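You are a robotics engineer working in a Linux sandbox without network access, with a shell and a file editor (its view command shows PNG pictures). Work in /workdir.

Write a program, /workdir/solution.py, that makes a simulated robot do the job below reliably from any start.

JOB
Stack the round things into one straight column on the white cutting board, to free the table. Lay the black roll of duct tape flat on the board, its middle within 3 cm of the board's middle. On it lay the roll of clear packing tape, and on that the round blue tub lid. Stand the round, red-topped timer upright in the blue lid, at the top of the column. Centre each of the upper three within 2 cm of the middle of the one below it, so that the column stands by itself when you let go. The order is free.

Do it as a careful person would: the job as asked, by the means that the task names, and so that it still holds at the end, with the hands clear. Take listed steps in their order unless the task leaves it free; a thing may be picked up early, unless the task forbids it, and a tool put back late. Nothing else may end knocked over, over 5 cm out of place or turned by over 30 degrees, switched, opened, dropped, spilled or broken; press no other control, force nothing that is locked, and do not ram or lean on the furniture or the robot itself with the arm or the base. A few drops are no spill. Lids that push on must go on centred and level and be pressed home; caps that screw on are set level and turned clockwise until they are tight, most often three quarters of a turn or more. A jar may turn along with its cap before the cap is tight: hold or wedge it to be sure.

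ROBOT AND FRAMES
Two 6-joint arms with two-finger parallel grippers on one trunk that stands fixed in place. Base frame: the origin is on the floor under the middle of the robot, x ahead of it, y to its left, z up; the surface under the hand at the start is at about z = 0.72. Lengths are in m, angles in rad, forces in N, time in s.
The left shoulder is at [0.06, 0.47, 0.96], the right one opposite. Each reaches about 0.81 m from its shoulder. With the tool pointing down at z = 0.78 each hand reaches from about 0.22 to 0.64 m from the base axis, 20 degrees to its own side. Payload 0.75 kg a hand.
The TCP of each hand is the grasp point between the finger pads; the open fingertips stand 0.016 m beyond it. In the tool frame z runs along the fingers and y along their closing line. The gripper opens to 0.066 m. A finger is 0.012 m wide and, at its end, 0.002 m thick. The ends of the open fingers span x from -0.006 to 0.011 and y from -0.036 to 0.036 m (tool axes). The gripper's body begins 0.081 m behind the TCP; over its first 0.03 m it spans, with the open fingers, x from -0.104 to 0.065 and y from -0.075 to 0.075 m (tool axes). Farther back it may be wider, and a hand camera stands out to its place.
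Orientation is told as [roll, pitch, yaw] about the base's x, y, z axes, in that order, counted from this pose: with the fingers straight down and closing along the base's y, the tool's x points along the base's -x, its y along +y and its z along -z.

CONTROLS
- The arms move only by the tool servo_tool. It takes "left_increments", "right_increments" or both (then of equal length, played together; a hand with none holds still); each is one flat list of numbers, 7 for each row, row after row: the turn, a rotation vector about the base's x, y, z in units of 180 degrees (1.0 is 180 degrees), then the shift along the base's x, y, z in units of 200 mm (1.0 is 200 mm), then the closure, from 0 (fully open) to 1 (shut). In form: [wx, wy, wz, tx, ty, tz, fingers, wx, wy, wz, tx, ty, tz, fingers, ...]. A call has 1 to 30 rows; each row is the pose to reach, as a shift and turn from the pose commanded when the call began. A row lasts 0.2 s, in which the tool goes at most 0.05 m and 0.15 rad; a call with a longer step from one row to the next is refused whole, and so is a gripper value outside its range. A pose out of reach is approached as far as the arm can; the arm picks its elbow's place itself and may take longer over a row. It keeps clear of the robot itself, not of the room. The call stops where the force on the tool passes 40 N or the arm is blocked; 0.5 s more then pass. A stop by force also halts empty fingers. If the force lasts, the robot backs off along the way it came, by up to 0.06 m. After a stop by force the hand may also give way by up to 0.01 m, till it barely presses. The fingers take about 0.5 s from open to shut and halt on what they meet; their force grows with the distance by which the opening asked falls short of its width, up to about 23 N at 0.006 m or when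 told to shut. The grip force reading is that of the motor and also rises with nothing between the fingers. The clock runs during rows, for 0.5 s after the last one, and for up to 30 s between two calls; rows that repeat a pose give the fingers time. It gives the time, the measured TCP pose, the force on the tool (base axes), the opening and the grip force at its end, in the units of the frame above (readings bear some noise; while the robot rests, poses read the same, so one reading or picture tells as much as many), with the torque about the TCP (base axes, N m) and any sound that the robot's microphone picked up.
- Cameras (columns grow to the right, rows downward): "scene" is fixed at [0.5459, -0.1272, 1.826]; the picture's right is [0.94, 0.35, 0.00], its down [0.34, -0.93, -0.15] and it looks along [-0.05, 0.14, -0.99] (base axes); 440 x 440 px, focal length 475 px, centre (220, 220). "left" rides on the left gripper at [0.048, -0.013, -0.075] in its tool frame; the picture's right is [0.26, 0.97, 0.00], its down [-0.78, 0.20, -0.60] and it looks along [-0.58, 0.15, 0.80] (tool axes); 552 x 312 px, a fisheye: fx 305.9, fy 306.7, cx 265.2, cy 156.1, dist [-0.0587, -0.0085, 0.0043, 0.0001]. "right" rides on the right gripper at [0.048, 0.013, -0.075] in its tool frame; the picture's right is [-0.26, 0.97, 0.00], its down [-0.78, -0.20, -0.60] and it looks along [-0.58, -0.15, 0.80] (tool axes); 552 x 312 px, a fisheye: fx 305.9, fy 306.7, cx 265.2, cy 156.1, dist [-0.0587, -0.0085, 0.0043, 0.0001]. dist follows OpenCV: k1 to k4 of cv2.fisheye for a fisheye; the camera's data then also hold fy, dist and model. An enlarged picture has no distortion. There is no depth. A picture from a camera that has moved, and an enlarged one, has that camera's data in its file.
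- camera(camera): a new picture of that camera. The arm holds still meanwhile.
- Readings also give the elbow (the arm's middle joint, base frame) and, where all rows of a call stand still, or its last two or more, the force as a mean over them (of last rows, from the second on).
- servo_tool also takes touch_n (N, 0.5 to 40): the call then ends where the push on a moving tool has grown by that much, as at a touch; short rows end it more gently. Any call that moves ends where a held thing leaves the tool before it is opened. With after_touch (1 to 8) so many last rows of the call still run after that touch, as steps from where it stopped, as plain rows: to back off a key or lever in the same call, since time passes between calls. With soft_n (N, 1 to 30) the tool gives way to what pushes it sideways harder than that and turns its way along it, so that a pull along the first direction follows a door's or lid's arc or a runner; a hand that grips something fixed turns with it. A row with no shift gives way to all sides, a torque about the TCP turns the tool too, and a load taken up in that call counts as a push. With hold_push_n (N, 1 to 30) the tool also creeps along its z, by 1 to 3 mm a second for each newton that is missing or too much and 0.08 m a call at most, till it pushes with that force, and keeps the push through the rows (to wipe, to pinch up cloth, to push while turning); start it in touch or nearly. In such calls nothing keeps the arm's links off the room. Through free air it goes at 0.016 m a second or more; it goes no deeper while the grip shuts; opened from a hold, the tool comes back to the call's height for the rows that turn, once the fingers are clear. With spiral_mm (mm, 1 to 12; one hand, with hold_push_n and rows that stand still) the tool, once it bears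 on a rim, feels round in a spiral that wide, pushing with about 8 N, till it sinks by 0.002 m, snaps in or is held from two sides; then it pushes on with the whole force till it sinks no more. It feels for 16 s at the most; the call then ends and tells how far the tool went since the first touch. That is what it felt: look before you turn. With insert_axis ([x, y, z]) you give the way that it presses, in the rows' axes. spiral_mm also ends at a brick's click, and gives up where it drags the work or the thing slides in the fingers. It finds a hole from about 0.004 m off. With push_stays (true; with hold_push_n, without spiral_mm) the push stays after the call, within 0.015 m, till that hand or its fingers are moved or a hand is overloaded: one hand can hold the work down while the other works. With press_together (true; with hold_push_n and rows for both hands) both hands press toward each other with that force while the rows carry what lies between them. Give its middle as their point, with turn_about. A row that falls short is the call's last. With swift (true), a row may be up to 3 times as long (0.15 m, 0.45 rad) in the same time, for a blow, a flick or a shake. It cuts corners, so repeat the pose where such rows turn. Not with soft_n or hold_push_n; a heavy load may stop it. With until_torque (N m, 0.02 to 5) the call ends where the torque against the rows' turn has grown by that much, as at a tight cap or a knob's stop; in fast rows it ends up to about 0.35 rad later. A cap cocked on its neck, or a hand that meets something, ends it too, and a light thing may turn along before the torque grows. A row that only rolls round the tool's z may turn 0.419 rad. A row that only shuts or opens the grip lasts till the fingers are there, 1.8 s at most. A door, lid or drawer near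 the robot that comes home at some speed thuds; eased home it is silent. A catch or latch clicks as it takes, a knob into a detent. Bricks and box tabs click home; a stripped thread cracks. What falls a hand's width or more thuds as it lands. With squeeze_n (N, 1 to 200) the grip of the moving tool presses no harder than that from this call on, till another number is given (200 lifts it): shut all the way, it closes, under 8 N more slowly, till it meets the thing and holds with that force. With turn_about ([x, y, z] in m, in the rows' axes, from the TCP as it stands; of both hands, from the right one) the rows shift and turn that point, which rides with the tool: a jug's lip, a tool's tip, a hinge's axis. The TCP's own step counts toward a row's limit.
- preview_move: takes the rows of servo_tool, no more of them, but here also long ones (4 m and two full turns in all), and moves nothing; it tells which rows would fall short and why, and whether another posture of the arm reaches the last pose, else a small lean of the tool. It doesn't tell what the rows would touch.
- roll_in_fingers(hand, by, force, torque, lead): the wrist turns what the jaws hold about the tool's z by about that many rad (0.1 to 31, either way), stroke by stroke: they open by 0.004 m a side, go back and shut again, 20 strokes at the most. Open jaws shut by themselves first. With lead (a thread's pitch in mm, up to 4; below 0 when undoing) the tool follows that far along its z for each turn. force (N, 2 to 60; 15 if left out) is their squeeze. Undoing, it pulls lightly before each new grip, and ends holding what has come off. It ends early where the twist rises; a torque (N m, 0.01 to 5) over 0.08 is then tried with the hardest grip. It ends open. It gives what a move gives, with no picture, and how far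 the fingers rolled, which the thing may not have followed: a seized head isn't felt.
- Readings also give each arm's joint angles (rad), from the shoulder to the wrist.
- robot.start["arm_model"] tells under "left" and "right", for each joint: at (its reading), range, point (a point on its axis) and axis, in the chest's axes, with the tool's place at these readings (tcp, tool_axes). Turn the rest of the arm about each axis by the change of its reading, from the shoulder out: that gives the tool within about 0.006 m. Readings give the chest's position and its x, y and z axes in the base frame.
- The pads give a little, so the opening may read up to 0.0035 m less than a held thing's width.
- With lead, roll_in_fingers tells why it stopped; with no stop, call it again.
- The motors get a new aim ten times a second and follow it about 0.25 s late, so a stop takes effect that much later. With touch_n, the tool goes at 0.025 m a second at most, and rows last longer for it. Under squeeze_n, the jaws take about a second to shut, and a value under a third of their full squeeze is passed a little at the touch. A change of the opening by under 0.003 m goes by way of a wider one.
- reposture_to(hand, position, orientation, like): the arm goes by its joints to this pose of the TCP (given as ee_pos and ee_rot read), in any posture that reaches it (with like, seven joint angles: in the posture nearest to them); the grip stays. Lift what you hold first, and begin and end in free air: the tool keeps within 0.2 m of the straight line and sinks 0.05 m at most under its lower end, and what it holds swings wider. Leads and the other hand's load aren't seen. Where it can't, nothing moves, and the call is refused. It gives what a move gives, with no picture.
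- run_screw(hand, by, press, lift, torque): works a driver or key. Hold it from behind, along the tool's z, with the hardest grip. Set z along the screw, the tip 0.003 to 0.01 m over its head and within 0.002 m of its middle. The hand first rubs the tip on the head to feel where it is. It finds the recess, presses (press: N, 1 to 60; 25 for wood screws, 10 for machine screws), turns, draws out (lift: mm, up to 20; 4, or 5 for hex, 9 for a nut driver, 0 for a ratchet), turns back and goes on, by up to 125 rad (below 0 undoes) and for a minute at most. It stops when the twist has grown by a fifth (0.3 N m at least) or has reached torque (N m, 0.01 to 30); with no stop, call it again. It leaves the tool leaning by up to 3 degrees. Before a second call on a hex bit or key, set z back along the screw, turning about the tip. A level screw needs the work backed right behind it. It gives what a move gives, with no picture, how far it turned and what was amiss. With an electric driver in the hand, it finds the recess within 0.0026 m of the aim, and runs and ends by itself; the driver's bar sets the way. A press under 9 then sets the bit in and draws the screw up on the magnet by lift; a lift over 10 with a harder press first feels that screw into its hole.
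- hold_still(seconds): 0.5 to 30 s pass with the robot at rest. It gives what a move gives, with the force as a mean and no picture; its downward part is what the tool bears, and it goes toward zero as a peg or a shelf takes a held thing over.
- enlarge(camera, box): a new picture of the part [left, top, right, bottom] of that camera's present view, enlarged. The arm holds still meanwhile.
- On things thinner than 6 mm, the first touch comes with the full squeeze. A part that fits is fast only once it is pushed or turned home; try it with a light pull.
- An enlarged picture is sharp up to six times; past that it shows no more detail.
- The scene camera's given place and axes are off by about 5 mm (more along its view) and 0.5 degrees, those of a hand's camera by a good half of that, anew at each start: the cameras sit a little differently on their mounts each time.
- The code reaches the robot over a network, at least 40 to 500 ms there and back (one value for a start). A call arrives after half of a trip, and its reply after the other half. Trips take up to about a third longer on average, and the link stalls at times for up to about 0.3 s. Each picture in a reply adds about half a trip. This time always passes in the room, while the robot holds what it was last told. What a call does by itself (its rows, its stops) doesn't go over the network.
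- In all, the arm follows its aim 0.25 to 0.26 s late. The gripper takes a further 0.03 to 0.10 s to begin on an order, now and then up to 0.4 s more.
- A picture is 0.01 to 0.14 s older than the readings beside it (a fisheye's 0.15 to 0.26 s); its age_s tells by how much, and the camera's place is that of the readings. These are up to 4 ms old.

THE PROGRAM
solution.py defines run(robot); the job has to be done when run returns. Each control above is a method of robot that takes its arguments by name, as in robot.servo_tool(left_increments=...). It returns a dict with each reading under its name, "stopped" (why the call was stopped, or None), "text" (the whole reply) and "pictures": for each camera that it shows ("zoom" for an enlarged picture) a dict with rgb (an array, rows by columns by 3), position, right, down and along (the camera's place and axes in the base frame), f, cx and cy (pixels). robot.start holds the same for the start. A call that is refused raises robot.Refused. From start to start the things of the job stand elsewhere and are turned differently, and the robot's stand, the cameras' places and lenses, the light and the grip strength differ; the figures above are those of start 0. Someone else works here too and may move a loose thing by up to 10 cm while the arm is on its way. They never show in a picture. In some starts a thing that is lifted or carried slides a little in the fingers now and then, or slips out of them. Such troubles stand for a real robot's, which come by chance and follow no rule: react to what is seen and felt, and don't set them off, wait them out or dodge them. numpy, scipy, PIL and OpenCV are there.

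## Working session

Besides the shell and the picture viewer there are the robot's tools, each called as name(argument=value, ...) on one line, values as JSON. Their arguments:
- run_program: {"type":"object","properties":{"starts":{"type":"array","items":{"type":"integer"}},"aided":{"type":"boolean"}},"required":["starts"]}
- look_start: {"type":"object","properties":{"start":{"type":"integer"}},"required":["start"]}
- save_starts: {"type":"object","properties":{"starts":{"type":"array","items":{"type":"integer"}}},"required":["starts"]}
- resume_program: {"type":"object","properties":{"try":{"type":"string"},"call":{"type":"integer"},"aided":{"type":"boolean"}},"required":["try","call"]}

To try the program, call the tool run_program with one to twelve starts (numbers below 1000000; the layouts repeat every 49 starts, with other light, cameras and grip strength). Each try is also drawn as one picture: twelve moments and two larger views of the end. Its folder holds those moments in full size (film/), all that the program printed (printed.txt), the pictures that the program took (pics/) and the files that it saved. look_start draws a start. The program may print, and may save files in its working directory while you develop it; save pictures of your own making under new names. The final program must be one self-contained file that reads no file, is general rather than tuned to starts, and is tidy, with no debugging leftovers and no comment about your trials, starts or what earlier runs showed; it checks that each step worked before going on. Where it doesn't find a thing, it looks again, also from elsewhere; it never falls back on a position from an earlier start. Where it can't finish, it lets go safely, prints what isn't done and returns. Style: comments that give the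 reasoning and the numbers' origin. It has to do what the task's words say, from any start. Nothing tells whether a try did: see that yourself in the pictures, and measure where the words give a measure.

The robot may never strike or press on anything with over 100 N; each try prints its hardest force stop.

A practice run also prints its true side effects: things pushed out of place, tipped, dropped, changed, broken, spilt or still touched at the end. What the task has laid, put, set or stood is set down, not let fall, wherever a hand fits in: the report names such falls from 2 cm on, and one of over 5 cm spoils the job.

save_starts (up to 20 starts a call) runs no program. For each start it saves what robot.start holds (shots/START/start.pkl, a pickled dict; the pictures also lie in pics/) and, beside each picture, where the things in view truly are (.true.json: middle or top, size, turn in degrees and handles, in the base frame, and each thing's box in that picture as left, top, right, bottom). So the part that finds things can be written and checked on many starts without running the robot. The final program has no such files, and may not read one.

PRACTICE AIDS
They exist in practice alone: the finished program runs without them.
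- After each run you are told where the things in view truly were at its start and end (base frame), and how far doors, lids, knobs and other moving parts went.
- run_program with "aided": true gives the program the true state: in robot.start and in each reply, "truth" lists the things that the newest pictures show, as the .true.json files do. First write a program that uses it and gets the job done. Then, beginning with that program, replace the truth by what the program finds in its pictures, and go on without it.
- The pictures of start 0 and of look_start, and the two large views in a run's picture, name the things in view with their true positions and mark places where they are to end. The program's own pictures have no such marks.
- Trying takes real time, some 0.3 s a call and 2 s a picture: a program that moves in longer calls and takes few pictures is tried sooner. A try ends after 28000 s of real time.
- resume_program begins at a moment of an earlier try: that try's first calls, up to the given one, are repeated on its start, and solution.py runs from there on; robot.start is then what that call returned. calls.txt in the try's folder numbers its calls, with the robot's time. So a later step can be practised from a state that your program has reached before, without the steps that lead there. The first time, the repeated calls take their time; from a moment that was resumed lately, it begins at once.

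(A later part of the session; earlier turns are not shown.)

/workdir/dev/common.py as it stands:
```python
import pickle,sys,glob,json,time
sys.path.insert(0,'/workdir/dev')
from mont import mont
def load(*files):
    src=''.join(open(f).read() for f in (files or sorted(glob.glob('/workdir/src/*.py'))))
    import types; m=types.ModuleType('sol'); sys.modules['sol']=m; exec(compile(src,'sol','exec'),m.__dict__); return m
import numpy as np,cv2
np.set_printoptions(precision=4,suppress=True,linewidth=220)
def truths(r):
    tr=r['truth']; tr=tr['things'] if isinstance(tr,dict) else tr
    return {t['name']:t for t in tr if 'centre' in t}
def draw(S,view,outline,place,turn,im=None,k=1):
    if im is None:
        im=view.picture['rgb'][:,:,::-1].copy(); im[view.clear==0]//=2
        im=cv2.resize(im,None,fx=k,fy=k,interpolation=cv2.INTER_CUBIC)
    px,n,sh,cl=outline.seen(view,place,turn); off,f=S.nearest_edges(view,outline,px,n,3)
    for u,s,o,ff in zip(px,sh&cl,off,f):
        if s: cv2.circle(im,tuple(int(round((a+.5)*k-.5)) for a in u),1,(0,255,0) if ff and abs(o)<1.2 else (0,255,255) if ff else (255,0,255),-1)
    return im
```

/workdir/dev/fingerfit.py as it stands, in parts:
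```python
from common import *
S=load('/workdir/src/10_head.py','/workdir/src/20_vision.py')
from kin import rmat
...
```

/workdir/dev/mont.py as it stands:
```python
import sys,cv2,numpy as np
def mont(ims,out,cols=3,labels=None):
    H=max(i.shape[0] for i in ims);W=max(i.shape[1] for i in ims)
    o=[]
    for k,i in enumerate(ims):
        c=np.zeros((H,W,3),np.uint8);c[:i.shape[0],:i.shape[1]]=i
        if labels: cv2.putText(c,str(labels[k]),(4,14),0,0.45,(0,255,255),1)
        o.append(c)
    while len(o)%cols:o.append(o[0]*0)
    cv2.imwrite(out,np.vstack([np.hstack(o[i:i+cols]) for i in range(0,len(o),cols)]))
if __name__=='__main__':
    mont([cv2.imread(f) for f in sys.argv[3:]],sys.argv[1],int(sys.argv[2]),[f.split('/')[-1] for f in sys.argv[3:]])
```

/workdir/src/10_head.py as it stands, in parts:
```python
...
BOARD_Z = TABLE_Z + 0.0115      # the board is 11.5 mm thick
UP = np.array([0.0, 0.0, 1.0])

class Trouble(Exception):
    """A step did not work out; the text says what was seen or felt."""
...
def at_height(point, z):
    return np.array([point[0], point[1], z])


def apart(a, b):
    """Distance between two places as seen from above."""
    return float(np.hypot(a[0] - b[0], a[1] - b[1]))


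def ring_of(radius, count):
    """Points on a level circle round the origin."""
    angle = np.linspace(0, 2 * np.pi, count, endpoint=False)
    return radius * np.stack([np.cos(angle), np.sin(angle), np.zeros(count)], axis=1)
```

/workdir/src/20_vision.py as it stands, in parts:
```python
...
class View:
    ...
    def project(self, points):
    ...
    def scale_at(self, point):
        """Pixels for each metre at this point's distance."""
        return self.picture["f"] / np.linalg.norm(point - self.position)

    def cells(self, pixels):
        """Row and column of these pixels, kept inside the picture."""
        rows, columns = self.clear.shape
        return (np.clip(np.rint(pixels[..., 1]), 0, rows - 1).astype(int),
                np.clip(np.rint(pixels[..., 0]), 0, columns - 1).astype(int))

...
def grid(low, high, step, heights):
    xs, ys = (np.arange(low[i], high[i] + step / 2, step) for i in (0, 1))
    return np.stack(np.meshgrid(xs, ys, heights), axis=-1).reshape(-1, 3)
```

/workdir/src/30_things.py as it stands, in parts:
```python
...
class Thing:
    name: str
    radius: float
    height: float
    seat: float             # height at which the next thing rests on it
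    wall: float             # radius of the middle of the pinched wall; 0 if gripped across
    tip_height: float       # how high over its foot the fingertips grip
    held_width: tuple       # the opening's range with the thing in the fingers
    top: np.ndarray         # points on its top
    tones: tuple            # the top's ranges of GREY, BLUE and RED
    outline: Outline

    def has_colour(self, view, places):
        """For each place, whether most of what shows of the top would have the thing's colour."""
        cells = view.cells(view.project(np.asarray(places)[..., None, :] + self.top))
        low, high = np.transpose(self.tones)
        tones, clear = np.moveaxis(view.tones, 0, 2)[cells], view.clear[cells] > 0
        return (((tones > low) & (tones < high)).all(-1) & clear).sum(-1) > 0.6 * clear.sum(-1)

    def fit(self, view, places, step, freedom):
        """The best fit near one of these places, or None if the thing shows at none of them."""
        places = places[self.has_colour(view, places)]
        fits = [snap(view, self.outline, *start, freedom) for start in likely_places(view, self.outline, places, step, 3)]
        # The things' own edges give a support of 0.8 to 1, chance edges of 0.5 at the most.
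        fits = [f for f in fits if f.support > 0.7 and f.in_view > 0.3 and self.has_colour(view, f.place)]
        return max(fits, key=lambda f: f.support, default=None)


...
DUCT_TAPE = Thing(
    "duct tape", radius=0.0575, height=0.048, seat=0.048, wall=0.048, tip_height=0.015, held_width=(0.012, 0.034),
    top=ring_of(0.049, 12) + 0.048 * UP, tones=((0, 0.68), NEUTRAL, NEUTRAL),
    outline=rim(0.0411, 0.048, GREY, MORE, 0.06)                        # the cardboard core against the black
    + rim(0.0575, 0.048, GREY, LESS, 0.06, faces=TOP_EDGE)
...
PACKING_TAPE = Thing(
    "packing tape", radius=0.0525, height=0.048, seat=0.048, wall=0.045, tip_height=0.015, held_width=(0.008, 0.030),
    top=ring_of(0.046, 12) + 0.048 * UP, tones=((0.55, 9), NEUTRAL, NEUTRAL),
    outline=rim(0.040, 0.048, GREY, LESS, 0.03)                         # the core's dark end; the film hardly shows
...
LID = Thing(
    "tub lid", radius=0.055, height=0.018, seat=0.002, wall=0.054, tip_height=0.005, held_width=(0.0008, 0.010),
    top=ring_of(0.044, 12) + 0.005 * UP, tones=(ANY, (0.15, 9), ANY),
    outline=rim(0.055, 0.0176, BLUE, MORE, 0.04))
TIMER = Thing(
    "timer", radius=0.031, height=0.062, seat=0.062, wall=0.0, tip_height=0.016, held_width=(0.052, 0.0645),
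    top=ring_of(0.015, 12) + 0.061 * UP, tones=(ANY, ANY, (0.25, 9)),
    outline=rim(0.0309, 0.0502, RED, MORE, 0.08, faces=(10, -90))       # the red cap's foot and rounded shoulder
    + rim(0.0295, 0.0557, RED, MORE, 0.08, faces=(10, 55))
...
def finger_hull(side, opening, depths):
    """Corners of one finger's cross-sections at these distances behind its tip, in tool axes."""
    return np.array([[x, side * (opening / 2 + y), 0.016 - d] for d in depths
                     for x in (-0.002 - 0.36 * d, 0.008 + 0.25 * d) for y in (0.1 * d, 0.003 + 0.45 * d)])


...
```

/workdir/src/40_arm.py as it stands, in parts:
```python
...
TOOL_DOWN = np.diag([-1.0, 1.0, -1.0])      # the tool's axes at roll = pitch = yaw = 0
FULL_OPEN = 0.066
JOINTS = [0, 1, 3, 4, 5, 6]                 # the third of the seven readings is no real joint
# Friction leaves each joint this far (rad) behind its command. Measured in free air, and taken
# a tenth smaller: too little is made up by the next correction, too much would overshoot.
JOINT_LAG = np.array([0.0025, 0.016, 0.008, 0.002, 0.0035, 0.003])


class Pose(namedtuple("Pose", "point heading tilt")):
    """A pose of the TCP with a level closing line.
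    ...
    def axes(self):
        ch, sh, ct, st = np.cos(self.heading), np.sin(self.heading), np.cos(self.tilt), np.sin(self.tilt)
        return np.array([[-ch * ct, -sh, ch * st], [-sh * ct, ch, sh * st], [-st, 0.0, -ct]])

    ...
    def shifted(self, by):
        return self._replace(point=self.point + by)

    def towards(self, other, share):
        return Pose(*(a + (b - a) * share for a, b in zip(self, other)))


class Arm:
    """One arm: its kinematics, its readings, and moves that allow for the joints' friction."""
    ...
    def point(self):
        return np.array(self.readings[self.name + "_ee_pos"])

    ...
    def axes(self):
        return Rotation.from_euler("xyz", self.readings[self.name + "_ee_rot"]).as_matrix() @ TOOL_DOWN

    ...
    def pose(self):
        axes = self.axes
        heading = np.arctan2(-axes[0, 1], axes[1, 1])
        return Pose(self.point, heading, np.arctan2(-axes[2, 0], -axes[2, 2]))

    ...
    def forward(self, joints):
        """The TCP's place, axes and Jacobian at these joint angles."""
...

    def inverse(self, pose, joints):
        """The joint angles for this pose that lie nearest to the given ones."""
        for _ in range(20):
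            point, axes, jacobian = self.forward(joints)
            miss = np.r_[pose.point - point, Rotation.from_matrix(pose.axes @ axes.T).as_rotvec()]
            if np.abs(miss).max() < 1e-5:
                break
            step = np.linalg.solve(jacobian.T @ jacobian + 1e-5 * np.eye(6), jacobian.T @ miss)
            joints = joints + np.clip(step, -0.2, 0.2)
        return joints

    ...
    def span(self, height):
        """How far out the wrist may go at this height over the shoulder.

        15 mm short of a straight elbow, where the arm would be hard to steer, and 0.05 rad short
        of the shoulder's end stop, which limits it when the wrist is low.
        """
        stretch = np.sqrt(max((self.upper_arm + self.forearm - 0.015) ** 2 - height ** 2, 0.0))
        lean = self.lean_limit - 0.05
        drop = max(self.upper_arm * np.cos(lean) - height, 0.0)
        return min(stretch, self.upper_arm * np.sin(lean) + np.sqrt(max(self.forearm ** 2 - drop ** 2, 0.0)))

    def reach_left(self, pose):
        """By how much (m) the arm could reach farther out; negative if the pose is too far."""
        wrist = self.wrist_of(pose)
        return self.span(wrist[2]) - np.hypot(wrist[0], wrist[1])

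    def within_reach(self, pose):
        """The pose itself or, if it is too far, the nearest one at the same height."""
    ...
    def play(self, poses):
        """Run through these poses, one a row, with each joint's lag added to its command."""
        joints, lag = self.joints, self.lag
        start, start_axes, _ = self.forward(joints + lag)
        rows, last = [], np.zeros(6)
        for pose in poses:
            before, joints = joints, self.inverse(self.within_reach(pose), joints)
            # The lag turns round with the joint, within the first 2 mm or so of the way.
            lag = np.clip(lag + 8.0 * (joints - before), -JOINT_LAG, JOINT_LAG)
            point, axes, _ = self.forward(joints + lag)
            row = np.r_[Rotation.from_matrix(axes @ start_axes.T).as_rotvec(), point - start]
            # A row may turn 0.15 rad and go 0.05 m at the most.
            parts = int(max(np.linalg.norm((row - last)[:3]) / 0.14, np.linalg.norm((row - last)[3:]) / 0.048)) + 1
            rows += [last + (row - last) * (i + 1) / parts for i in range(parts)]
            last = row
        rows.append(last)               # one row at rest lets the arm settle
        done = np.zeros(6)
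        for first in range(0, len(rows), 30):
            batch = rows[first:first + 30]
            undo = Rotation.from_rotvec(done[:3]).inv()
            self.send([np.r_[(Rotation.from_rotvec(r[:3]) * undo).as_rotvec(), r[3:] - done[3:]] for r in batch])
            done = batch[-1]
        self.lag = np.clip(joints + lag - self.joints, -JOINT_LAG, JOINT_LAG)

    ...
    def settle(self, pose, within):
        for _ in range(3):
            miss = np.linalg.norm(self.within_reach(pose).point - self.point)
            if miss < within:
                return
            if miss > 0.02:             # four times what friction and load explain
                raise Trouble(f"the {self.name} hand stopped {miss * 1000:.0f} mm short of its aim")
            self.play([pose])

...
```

View /workdir/dev/a.png

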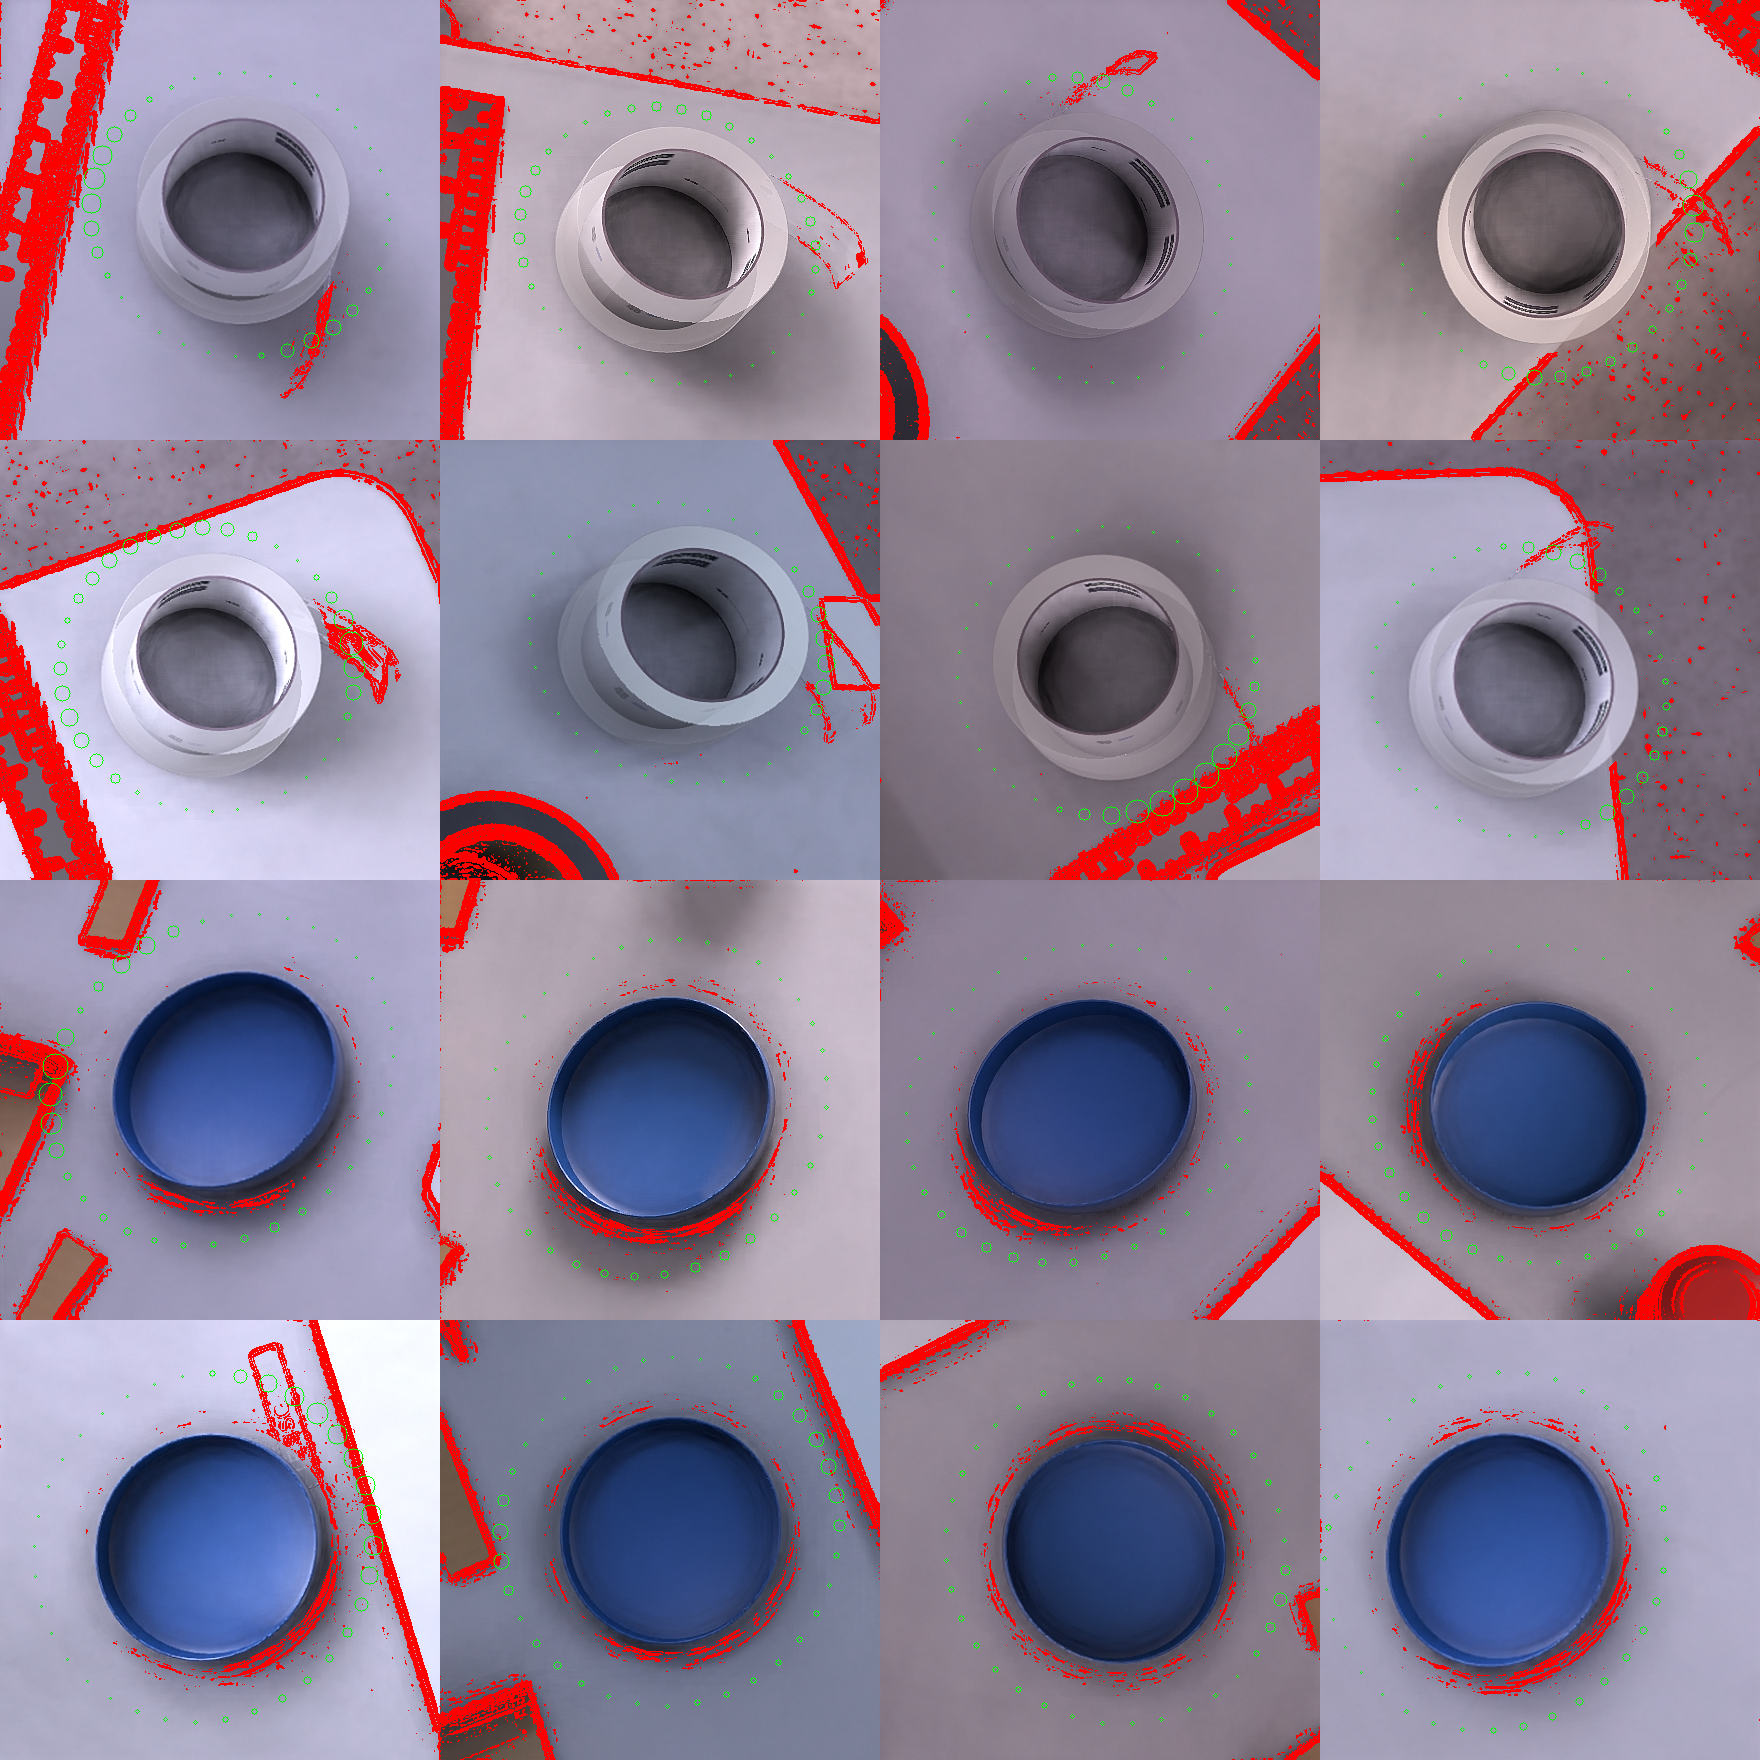

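```bash
cd /workdir && python - <<'E'
s=open('src/40_arm.py').read()
s=s.replace('''JOINT_LAG = np.array([0.0025, 0.016, 0.008, 0.002, 0.0035, 0.003])
''','''JOINT_LAG = np.array([0.0025, 0.016, 0.008, 0.002, 0.0035, 0.003])
# Shoulder and elbow also sag under the arm's weight: rad for each metre that the tool stands out.
JOINT_SAG = np.array([0.0, 0.03, 0.025, 0.0, 0.0, 0.0])
''')
s=s.replace('''    def inverse(self, pose, joints):''','''    def command_for(self, joints, lag):
        """The place and axes that must be commanded for the joints to come to rest at these angles."""
        return self.forward(joints + lag + JOINT_SAG * self.forward(joints)[2][2])[:2]

    def inverse(self, pose, joints):''')
s=s.replace("start, start_axes, _ = self.forward(joints + lag)","start, start_axes = self.command_for(joints, lag)")
s=s.replace("point, axes, _ = self.forward(joints + lag)","point, axes = self.command_for(joints, lag)")
s=s.replace('''        15 mm short of a straight elbow, where the arm would be hard to steer, and 0.05 rad short
        of the shoulder's end stop, which limits it when the wrist is low.
        """
        stretch = np.sqrt(max((self.upper_arm + self.forearm - 0.015) ** 2 - height ** 2, 0.0))
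        lean = self.lean_limit - 0.05
        drop = max(self.upper_arm * np.cos(lean) - height, 0.0)
        return min(stretch, self.upper_arm * np.sin(lean) + np.sqrt(max(self.forearm ** 2 - drop ** 2, 0.0)))
''','''        15 mm short of a straight elbow, where the arm would be hard to steer, and 0.05 rad short
        of the shoulder's end stop, which limits it when the wrist is low.
        """
        stretch = np.sqrt((self.upper_arm + self.forearm - 0.015) ** 2 - height ** 2)
        lean = self.lean_limit - 0.05
        drop = np.clip(self.upper_arm * np.cos(lean) - height, 0.0, self.forearm)
        return np.minimum(stretch, self.upper_arm * np.sin(lean) + np.sqrt(self.forearm ** 2 - drop ** 2))

    def forearm_slope(self, out, height):
        """How steeply the forearm points down with the wrist so far out and so high."""
        distance = np.hypot(out, height)
        cosine = (distance ** 2 + self.forearm ** 2 - self.upper_arm ** 2) / (2 * distance * self.forearm)
        return np.arccos(np.clip(cosine, -1, 1)) - np.arctan2(height, out)
''')
s=s.replace('''            if miss > 0.02:             # four times what friction and load explain''','''            if miss > 0.03:             # far more than friction and load explain''')
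open('src/40_arm.py','w').write(s)
s=open('src/30_things.py').read()
s=s.replace('''    held_width: tuple ''','''    opening: float          # how far the fingers are open as they reach round it
    held_width: tuple ''')
s=s.replace('''seat=0.048, wall=0.048, tip_height=0.015, held_width=(0.012, 0.034),
''','''seat=0.048,
    wall=0.048, tip_height=0.018, opening=FULL_OPEN, held_width=(0.012, 0.036),
''').replace('''seat=0.048, wall=0.045, tip_height=0.015, held_width=(0.008, 0.030),
''','''seat=0.048,
    wall=0.045, tip_height=0.018, opening=FULL_OPEN, held_width=(0.008, 0.032),
''').replace('''seat=0.002, wall=0.054, tip_height=0.005, held_width=(0.0008, 0.010),
''','''seat=0.002,
    wall=0.054, tip_height=0.005, opening=0.03, held_width=(0.0008, 0.010),
''').replace('''seat=0.062, wall=0.0, tip_height=0.016, held_width=(0.052, 0.0645),
''','''seat=0.062,
    wall=0.0, tip_height=0.016, opening=FULL_OPEN, held_width=(0.052, 0.0645),
''')
open('src/30_things.py','w').write(s)
s=open('src/10_head.py').read()
s=s.replace("UP = np.array([0.0, 0.0, 1.0])","FULL_OPEN = 0.066               # the gripper's widest opening\nUP = np.array([0.0, 0.0, 1.0])")
s=s.replace('''def ring_of''','''def flat(points):
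    """Places as seen from above, as complex numbers: a product with exp(1j * angle) turns them."""
    points = np.asarray(points)
    return points[..., 0] + 1j * points[..., 1]


def ring_of''')
open('src/10_head.py','w').write(s)
s=open('src/40_arm.py').read().replace("FULL_OPEN = 0.066\n","");open('src/40_arm.py','w').write(s)
E
cat > src/50_plan.py <<'E'


# ----------------------------------------------------------------------------------------------
# Planning: which hand takes a thing, how it leans and heads, and how high it carries
# ----------------------------------------------------------------------------------------------

TILTS = np.arange(0.0, 0.76, 0.075)             # beyond that the gripper's body comes down to the TCP's level
HEADINGS = np.radians(np.arange(-130, 131, 5))
RELAY_COST = 1.0                                # the unit of all costs: one more grip and set-down

Obstacle = namedtuple("Obstacle", "place radius top")
Plan = namedtuple("Plan", "cost arm tilt side pick_heading goal place_heading")


def hand_points(opening):
    """Points on the fingers, the gripper's body (as given with the task) and the wrist, in tool axes."""
    fingers = [finger_hull(side, opening, np.arange(0.0, 0.081, 0.02)) for side in (1, -1)]
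    body = [[x, y, -0.081] for x in (-0.104, -0.06, -0.02, 0.02, 0.065) for y in np.linspace(-0.075, 0.075, 5)]
    back = [[0.065, y, z] for y in (-0.04, 0.0, 0.04) for z in (-0.07, -0.11, -0.15, -0.2)]
    return np.concatenate([*fingers, body, back])


def grip_offset(thing, tilt, side):
    """The TCP's place from the thing's, for heading 0.

    A leaning finger meets a round wall at both ends of the part that dips into the ring, so that
    part is centred on the ring; else closing would shove the ring along.
    """
    finger = finger_hull(1, 0.0, np.arange(0.0, 0.08, 0.002)) @ Pose(0, 0.0, tilt).axes.T
    rise = thing.tip_height - finger[:, 2].min()
    dipped = finger[finger[:, 2] + rise < thing.height, 0]
    lead = -(dipped.min() + dipped.max()) / 2 if thing.wall else 0.0
    return np.array([lead, side * thing.wall, rise])


def about_z(angle):
    return Rotation.from_rotvec(angle * UP).as_matrix()


def grip_pose(thing, place, heading, tilt, side):
    return Pose(place + about_z(heading) @ grip_offset(thing, tilt, side), heading, tilt)


def shortfall(value, enough, least):
    """A cost that grows from 0 at `enough` to 1 at `least`, and is endless below that."""
    share = np.maximum((enough - value) / (enough - least), 0.0)
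    return np.where(share > 1, np.inf, share ** 2)


def grip_costs(arm, thing, places, tilt, side, obstacles):
    """How awkward it is to hold the thing at each place (rows) with each heading (columns)."""
    offset, lean, turns = grip_offset(thing, tilt, side), Pose(0, 0.0, tilt).axes, np.exp(1j * HEADINGS)
    wrist = offset - arm.hand_length * lean[:, 2]
    out = flat(places - arm.shoulder)[:, None] + turns * flat(wrist)
    height = (places - arm.shoulder)[:, 2:] + wrist[2]
    swing = np.angle(turns / out)           # of the heading out of the arm's own plane
    # With the hand in line with the forearm, the wrist's joints would have to spin round.
    bend = np.pi / 2 - np.arctan(np.tan(tilt) * np.cos(swing)) - arm.forearm_slope(np.abs(out), height)
    costs = ((tilt - 0.25) ** 2 + 0.15 * swing ** 2     # a slight lean gives the camera its best view
             + shortfall(-np.abs(swing), -1.2, -1.7) + shortfall(bend, 0.35, 0.1)
             + shortfall(arm.span(height + 0.03) - np.abs(out), 0.035, 0.005) + shortfall(np.abs(out), 0.26, 0.18))
    hand = offset + hand_points(thing.opening) @ lean.T
    for obstacle in obstacles:
        beside = np.abs(flat(places - obstacle.place)[:, None, None] + turns[:, None] * flat(hand)) - obstacle.radius
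        above = places[:, 2, None, None] + hand[:, 2] - obstacle.top
        costs += 2 * shortfall(np.maximum(beside, above).min(axis=-1), 0.03, 0.004)
    return costs


def clutter_costs(thing, sighting, side):
    """For each heading, how much the close picture shows where the outer finger would come down.

    The bare table is plain. Whatever is not may be the tape's sticky loose end, or a pencil.
    """
    view, grey = sighting.view, sighting.view.tones[GREY]
    smooth = cv2.GaussianBlur(grey, (0, 0), 2.5)
    detail = np.abs(grey - smooth) / (smooth + 0.2)
    marks = (detail > 6 * np.median(detail)).astype(np.float32)     # well over the picture's grain
    rims = np.concatenate([sighting.place + ring_of(thing.radius + 0.01, 24) + z * UP for z in (0, thing.height)])
    cv2.fillConvexPoly(marks, cv2.convexHull(view.project(rims).astype(np.int32)), 0)
    density = cv2.GaussianBlur(marks, (0, 0), 0.012 * view.scale_at(sighting.place))
    left = np.stack([-np.sin(HEADINGS), np.cos(HEADINGS), 0 * HEADINGS], axis=1)
    tips = sighting.place + side * (thing.wall + 0.025) * left + thing.tip_height * UP
    # The clear loose end marks only a fiftieth of its patch, and must count in full.
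    return 0.8 * np.minimum(density[view.cells(view.project(tips))] / 0.02, 1.0)


def best_plans(arms, thing, sighting, goals, obstacles):
    """Costs and headings of all grips, at the thing's place (first row) and at each goal."""
    places = np.array([sighting.place, *goals])
    for side in (1, -1) if thing.wall else (0,):
        clutter = clutter_costs(thing, sighting, side) if side else 0.0
        for arm in arms:
            for tilt in TILTS:
                costs = grip_costs(arm, thing, places, tilt, side, obstacles)
                costs[0] += clutter
                yield (arm, tilt, side), costs.min(axis=1), HEADINGS[costs.argmin(axis=1)]


def plan_move(arms, thing, sighting, goal, spots, obstacles):
    """The best next move towards the goal: straight there, or to one of the free spots on the way.

    Without a goal, any spot will do.
    """
    goals = [*spots] if goal is None else [*spots, goal]
    grips, costs, headings = zip(*best_plans(arms, thing, sighting, goals, obstacles))
    costs = np.array(costs)
    totals = costs[:, :1] + costs[:, 1:]
    if goal is not None:
        totals[:, :-1] += RELAY_COST + (costs[:, 1:-1] + costs[:, -1:]).min(axis=0)
    if not np.isfinite(totals).any():
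        raise Trouble(f"no hand has the reach and the room to move the {thing.name}")
    grip, i = np.unravel_index(np.argmin(totals), totals.shape)
    return Plan(totals[grip, i], *grips[grip], headings[grip][0], goals[i], headings[grip][i + 1])


def lift_needed(pose, points, obstacles):
    """How far the pose must rise for these points (tool axes) to pass all obstacles by 2 cm."""
    points = pose.point + points @ pose.axes.T
    lifts = [o.top + 0.02 - points[np.abs(flat(points - o.place)) < o.radius + 0.025, 2] for o in obstacles]
    return np.concatenate([[0.0], *lifts]).max()


def way_over(start, end, lowest, points, obstacles):
    """Waypoints from over `start` to over `end`, no higher than the obstacles make it."""
    shares = np.linspace(0, 1, 25)
    poses = [start.towards(end, share) for share in shares]
    poses = [pose._replace(point=at_height(pose.point, lowest)) for pose in poses]
    lifts = np.array([lift_needed(pose, points, obstacles) for pose in poses])
    way = shares * max(apart(start.point, end.point), 0.1 * abs(end.heading - start.heading))
    # Ramps of 60 degrees lead up to each hump, and to the heights of both ends.
    lifts[[0, -1]] = np.maximum(lifts[[0, -1]], [start.point[2] - lowest, end.point[2] - lowest])
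    lifts = (lifts - 1.7 * np.abs(way[:, None] - way)).max(axis=1)
    return [pose.shifted(lift * UP) for pose, lift in zip(poses, lifts)]
E
cat > dev/p1.py <<'E'
from common import *
S=load(*[f'/workdir/src/{n}.py' for n in('10_head','20_vision','30_things','40_arm','50_plan')])
from collections import namedtuple
Si=namedtuple('Si','place view')
S.clutter_costs=lambda *a:0.
N={'duct tape':S.DUCT_TAPE,'packing tape roll':S.PACKING_TAPE,'tub lid':S.LID,'kitchen timer':S.TIMER}
class R:pass
for i in range(int(sys.argv[1]),39,2):
    r=R();r.start=pickle.load(open(f'/workdir/shots/{i}/start.pkl','rb'));arms=[S.Arm(r,n,dict(r.start)) for n in('left','right')]
    T={t['name']:t for t in json.load(open(f'/workdir/shots/{i}/pics/000_scene.true.json'))['things'] if t.get('centre')}
    P={th:S.at_height(T[n]['centre'],.72) for n,th in N.items()};B=S.at_height(T['cutting board']['centre'],S.BOARD_Z);goal=B.copy();o=[];t0=time.time()
    for th in S.COLUMN:
        for k in range(3):
            obs=[S.Obstacle(p,t.radius,p[2]+t.height) for t,p in P.items() if t is not th and not S.apart(p,B)<.01]
            col=[S.Obstacle(p,t.radius,p[2]+t.height) for t,p in P.items() if t is not th and S.apart(p,B)<.01]
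            h=S.BOARD_HALF-.07;sp=B+S.grid(-h,h,.029,[0]);sp=[p for p in sp if all(S.apart(p,q.place)>q.radius+th.radius+.025 for q in obs+col)]
            try: pl=S.plan_move(arms,th,Si(P[th],None),goal,sp,obs)
            except S.Trouble as e: o.append('FAIL');P[th]=goal;break
            o.append(f"{pl.arm.name[0]}{pl.tilt:.2f}({pl.cost:.1f})");P[th]=pl.goal
            if S.apart(pl.goal,goal)<1e-6 and pl.goal is goal:break
        o.append('|');goal=goal+th.seat*S.UP
    print(i,' '.join(o),round(time.time()-t0))
E
cd dev; export OMP_NUM_THREADS=1 OPENBLAS_NUM_THREADS=1; (python p1.py 0 > o0.txt & python p1.py 1 > o1.txt; wait); cat o0.txt o1.txt
```

```text
0 l0.45(0.1) | l0.38(0.3) | r0.38(0.0) | r0.38(0.4) | 2
2 l0.38(1.0) r0.30(0.0) | l0.22(1.0) r0.30(0.0) | r0.60(0.3) | r0.38(0.1) | 4
4 l0.22(1.0) r0.22(0.0) | l0.22(1.0) r0.22(0.0) | r0.22(0.0) | r0.22(0.0) | 3
6 l0.60(0.4) | l0.60(0.7) | r0.60(0.3) | r0.67(0.6) | 2
8 l0.60(0.3) | l0.60(0.4) | r0.22(0.0) | r0.22(0.0) | 1
10 l0.53(1.2) r0.22(0.0) | l0.22(1.0) r0.22(0.0) | r0.22(0.0) | r0.22(0.3) | 2
12 l0.30(1.0) r0.22(0.0) | r0.67(0.6) | r0.22(0.0) | r0.15(0.0) | 2
14 l0.22(1.0) r0.22(0.0) | l0.22(1.0) r0.22(0.0) | r0.22(0.0) | r0.07(0.1) | 2
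16 l0.22(1.0) r0.22(0.0) | l0.22(1.0) r0.22(0.0) | r0.22(0.0) | r0.15(0.0) | 2
18 l0.30(1.0) r0.22(0.0) | r0.67(0.5) | r0.22(0.0) | r0.22(0.2) | 2
20 l0.30(0.0) | l0.30(0.1) | r0.30(0.0) | r0.38(0.2) | 1
22 l0.60(0.4) | l0.67(0.6) | r0.75(0.8) | r0.15(1.4) l0.67(0.4) | 1
24 l0.60(0.3) | l0.60(0.6) | r0.30(0.0) | r0.15(0.0) | 1
26 l0.45(0.1) | l0.45(0.4) | r0.30(0.0) | r0.38(0.2) | 1
28 l0.67(0.8) | l0.75(1.2) | r0.60(0.3) | r0.60(0.9) | 1
30 l0.75(1.8) r0.22(0.0) | l0.22(1.0) r0.22(0.0) | r0.60(0.3) | r0.22(0.0) | 2
32 l0.22(1.0) r0.22(0.0) | l0.15(1.0) r0.22(0.0) | r0.22(0.0) | r0.22(0.0) | 2
34 l0.30(1.0) r0.22(0.0) | l0.22(1.0) r0.22(0.0) | r0.22(0.0) | r0.15(0.1) | 2
36 l0.38(1.0) r0.22(0.0) | l0.22(1.0) r0.22(0.0) | r0.30(0.0) | r0.15(0.0) | 2
38 l0.53(0.3) | l0.60(0.6) | r0.30(0.0) | r0.30(0.2) | 1
1 l0.75(0.7) | l0.75(1.0) | r0.38(0.0) | r0.45(0.3) | 2
3 l0.67(0.6) | l0.75(1.0) | r0.38(0.0) | r0.38(0.2) | 2
5 l0.60(0.3) | l0.60(0.7) | r0.38(0.1) | r0.45(0.2) | 2
7 l0.30(0.0) | l0.22(0.0) | r0.30(0.0) | r0.38(0.1) | 1
9 l0.75(1.1) | l0.67(0.9) | r0.53(0.2) | r0.53(0.2) | 1
11 l0.75(0.6) | l0.45(0.4) | r0.30(0.0) | r0.30(0.1) | 1
13 l0.60(1.3) r0.30(0.0) | l0.38(1.1) r0.38(0.0) | r0.38(0.0) | r0.38(0.5) | 3
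15 l0.30(1.0) r0.22(0.0) | l0.22(1.1) r0.22(0.0) | r0.22(0.0) | r0.15(0.0) | 3
17 l0.53(0.2) | l0.53(0.6) | r0.30(0.0) | r0.30(0.0) | 2
19 l0.45(0.1) | l0.38(0.3) | r0.53(0.2) | r0.38(0.2) | 2
21 l0.45(0.1) | l0.45(0.3) | r0.30(0.0) | r0.22(0.0) | 2
23 l0.60(0.3) | l0.60(0.6) | r0.22(0.0) | r0.22(0.1) | 2
25 l0.22(1.0) r0.22(0.0) | l0.22(1.0) r0.22(0.0) | r0.22(0.0) | r0.07(0.1) | 4
27 l0.60(1.3) r0.22(0.0) | l0.22(1.0) r0.22(0.0) | r0.15(0.0) | r0.07(0.1) | 4
29 l0.75(1.1) | l0.60(0.7) | r0.45(1.3) l0.60(0.2) | r0.22(1.4) l0.60(0.4) | 2
31 l0.38(0.0) | l0.38(0.2) | r0.38(0.0) | r0.45(0.3) | 1
33 l0.30(0.0) | l0.22(0.1) | r0.30(0.0) | r0.38(0.2) | 1
35 l0.45(1.1) r0.38(0.0) | l0.22(1.1) r0.38(0.1) | r0.38(0.0) | r0.45(0.2) | 2
37 l0.45(0.1) | l0.45(0.3) | r0.30(0.0) | r0.38(0.2) | 1
```

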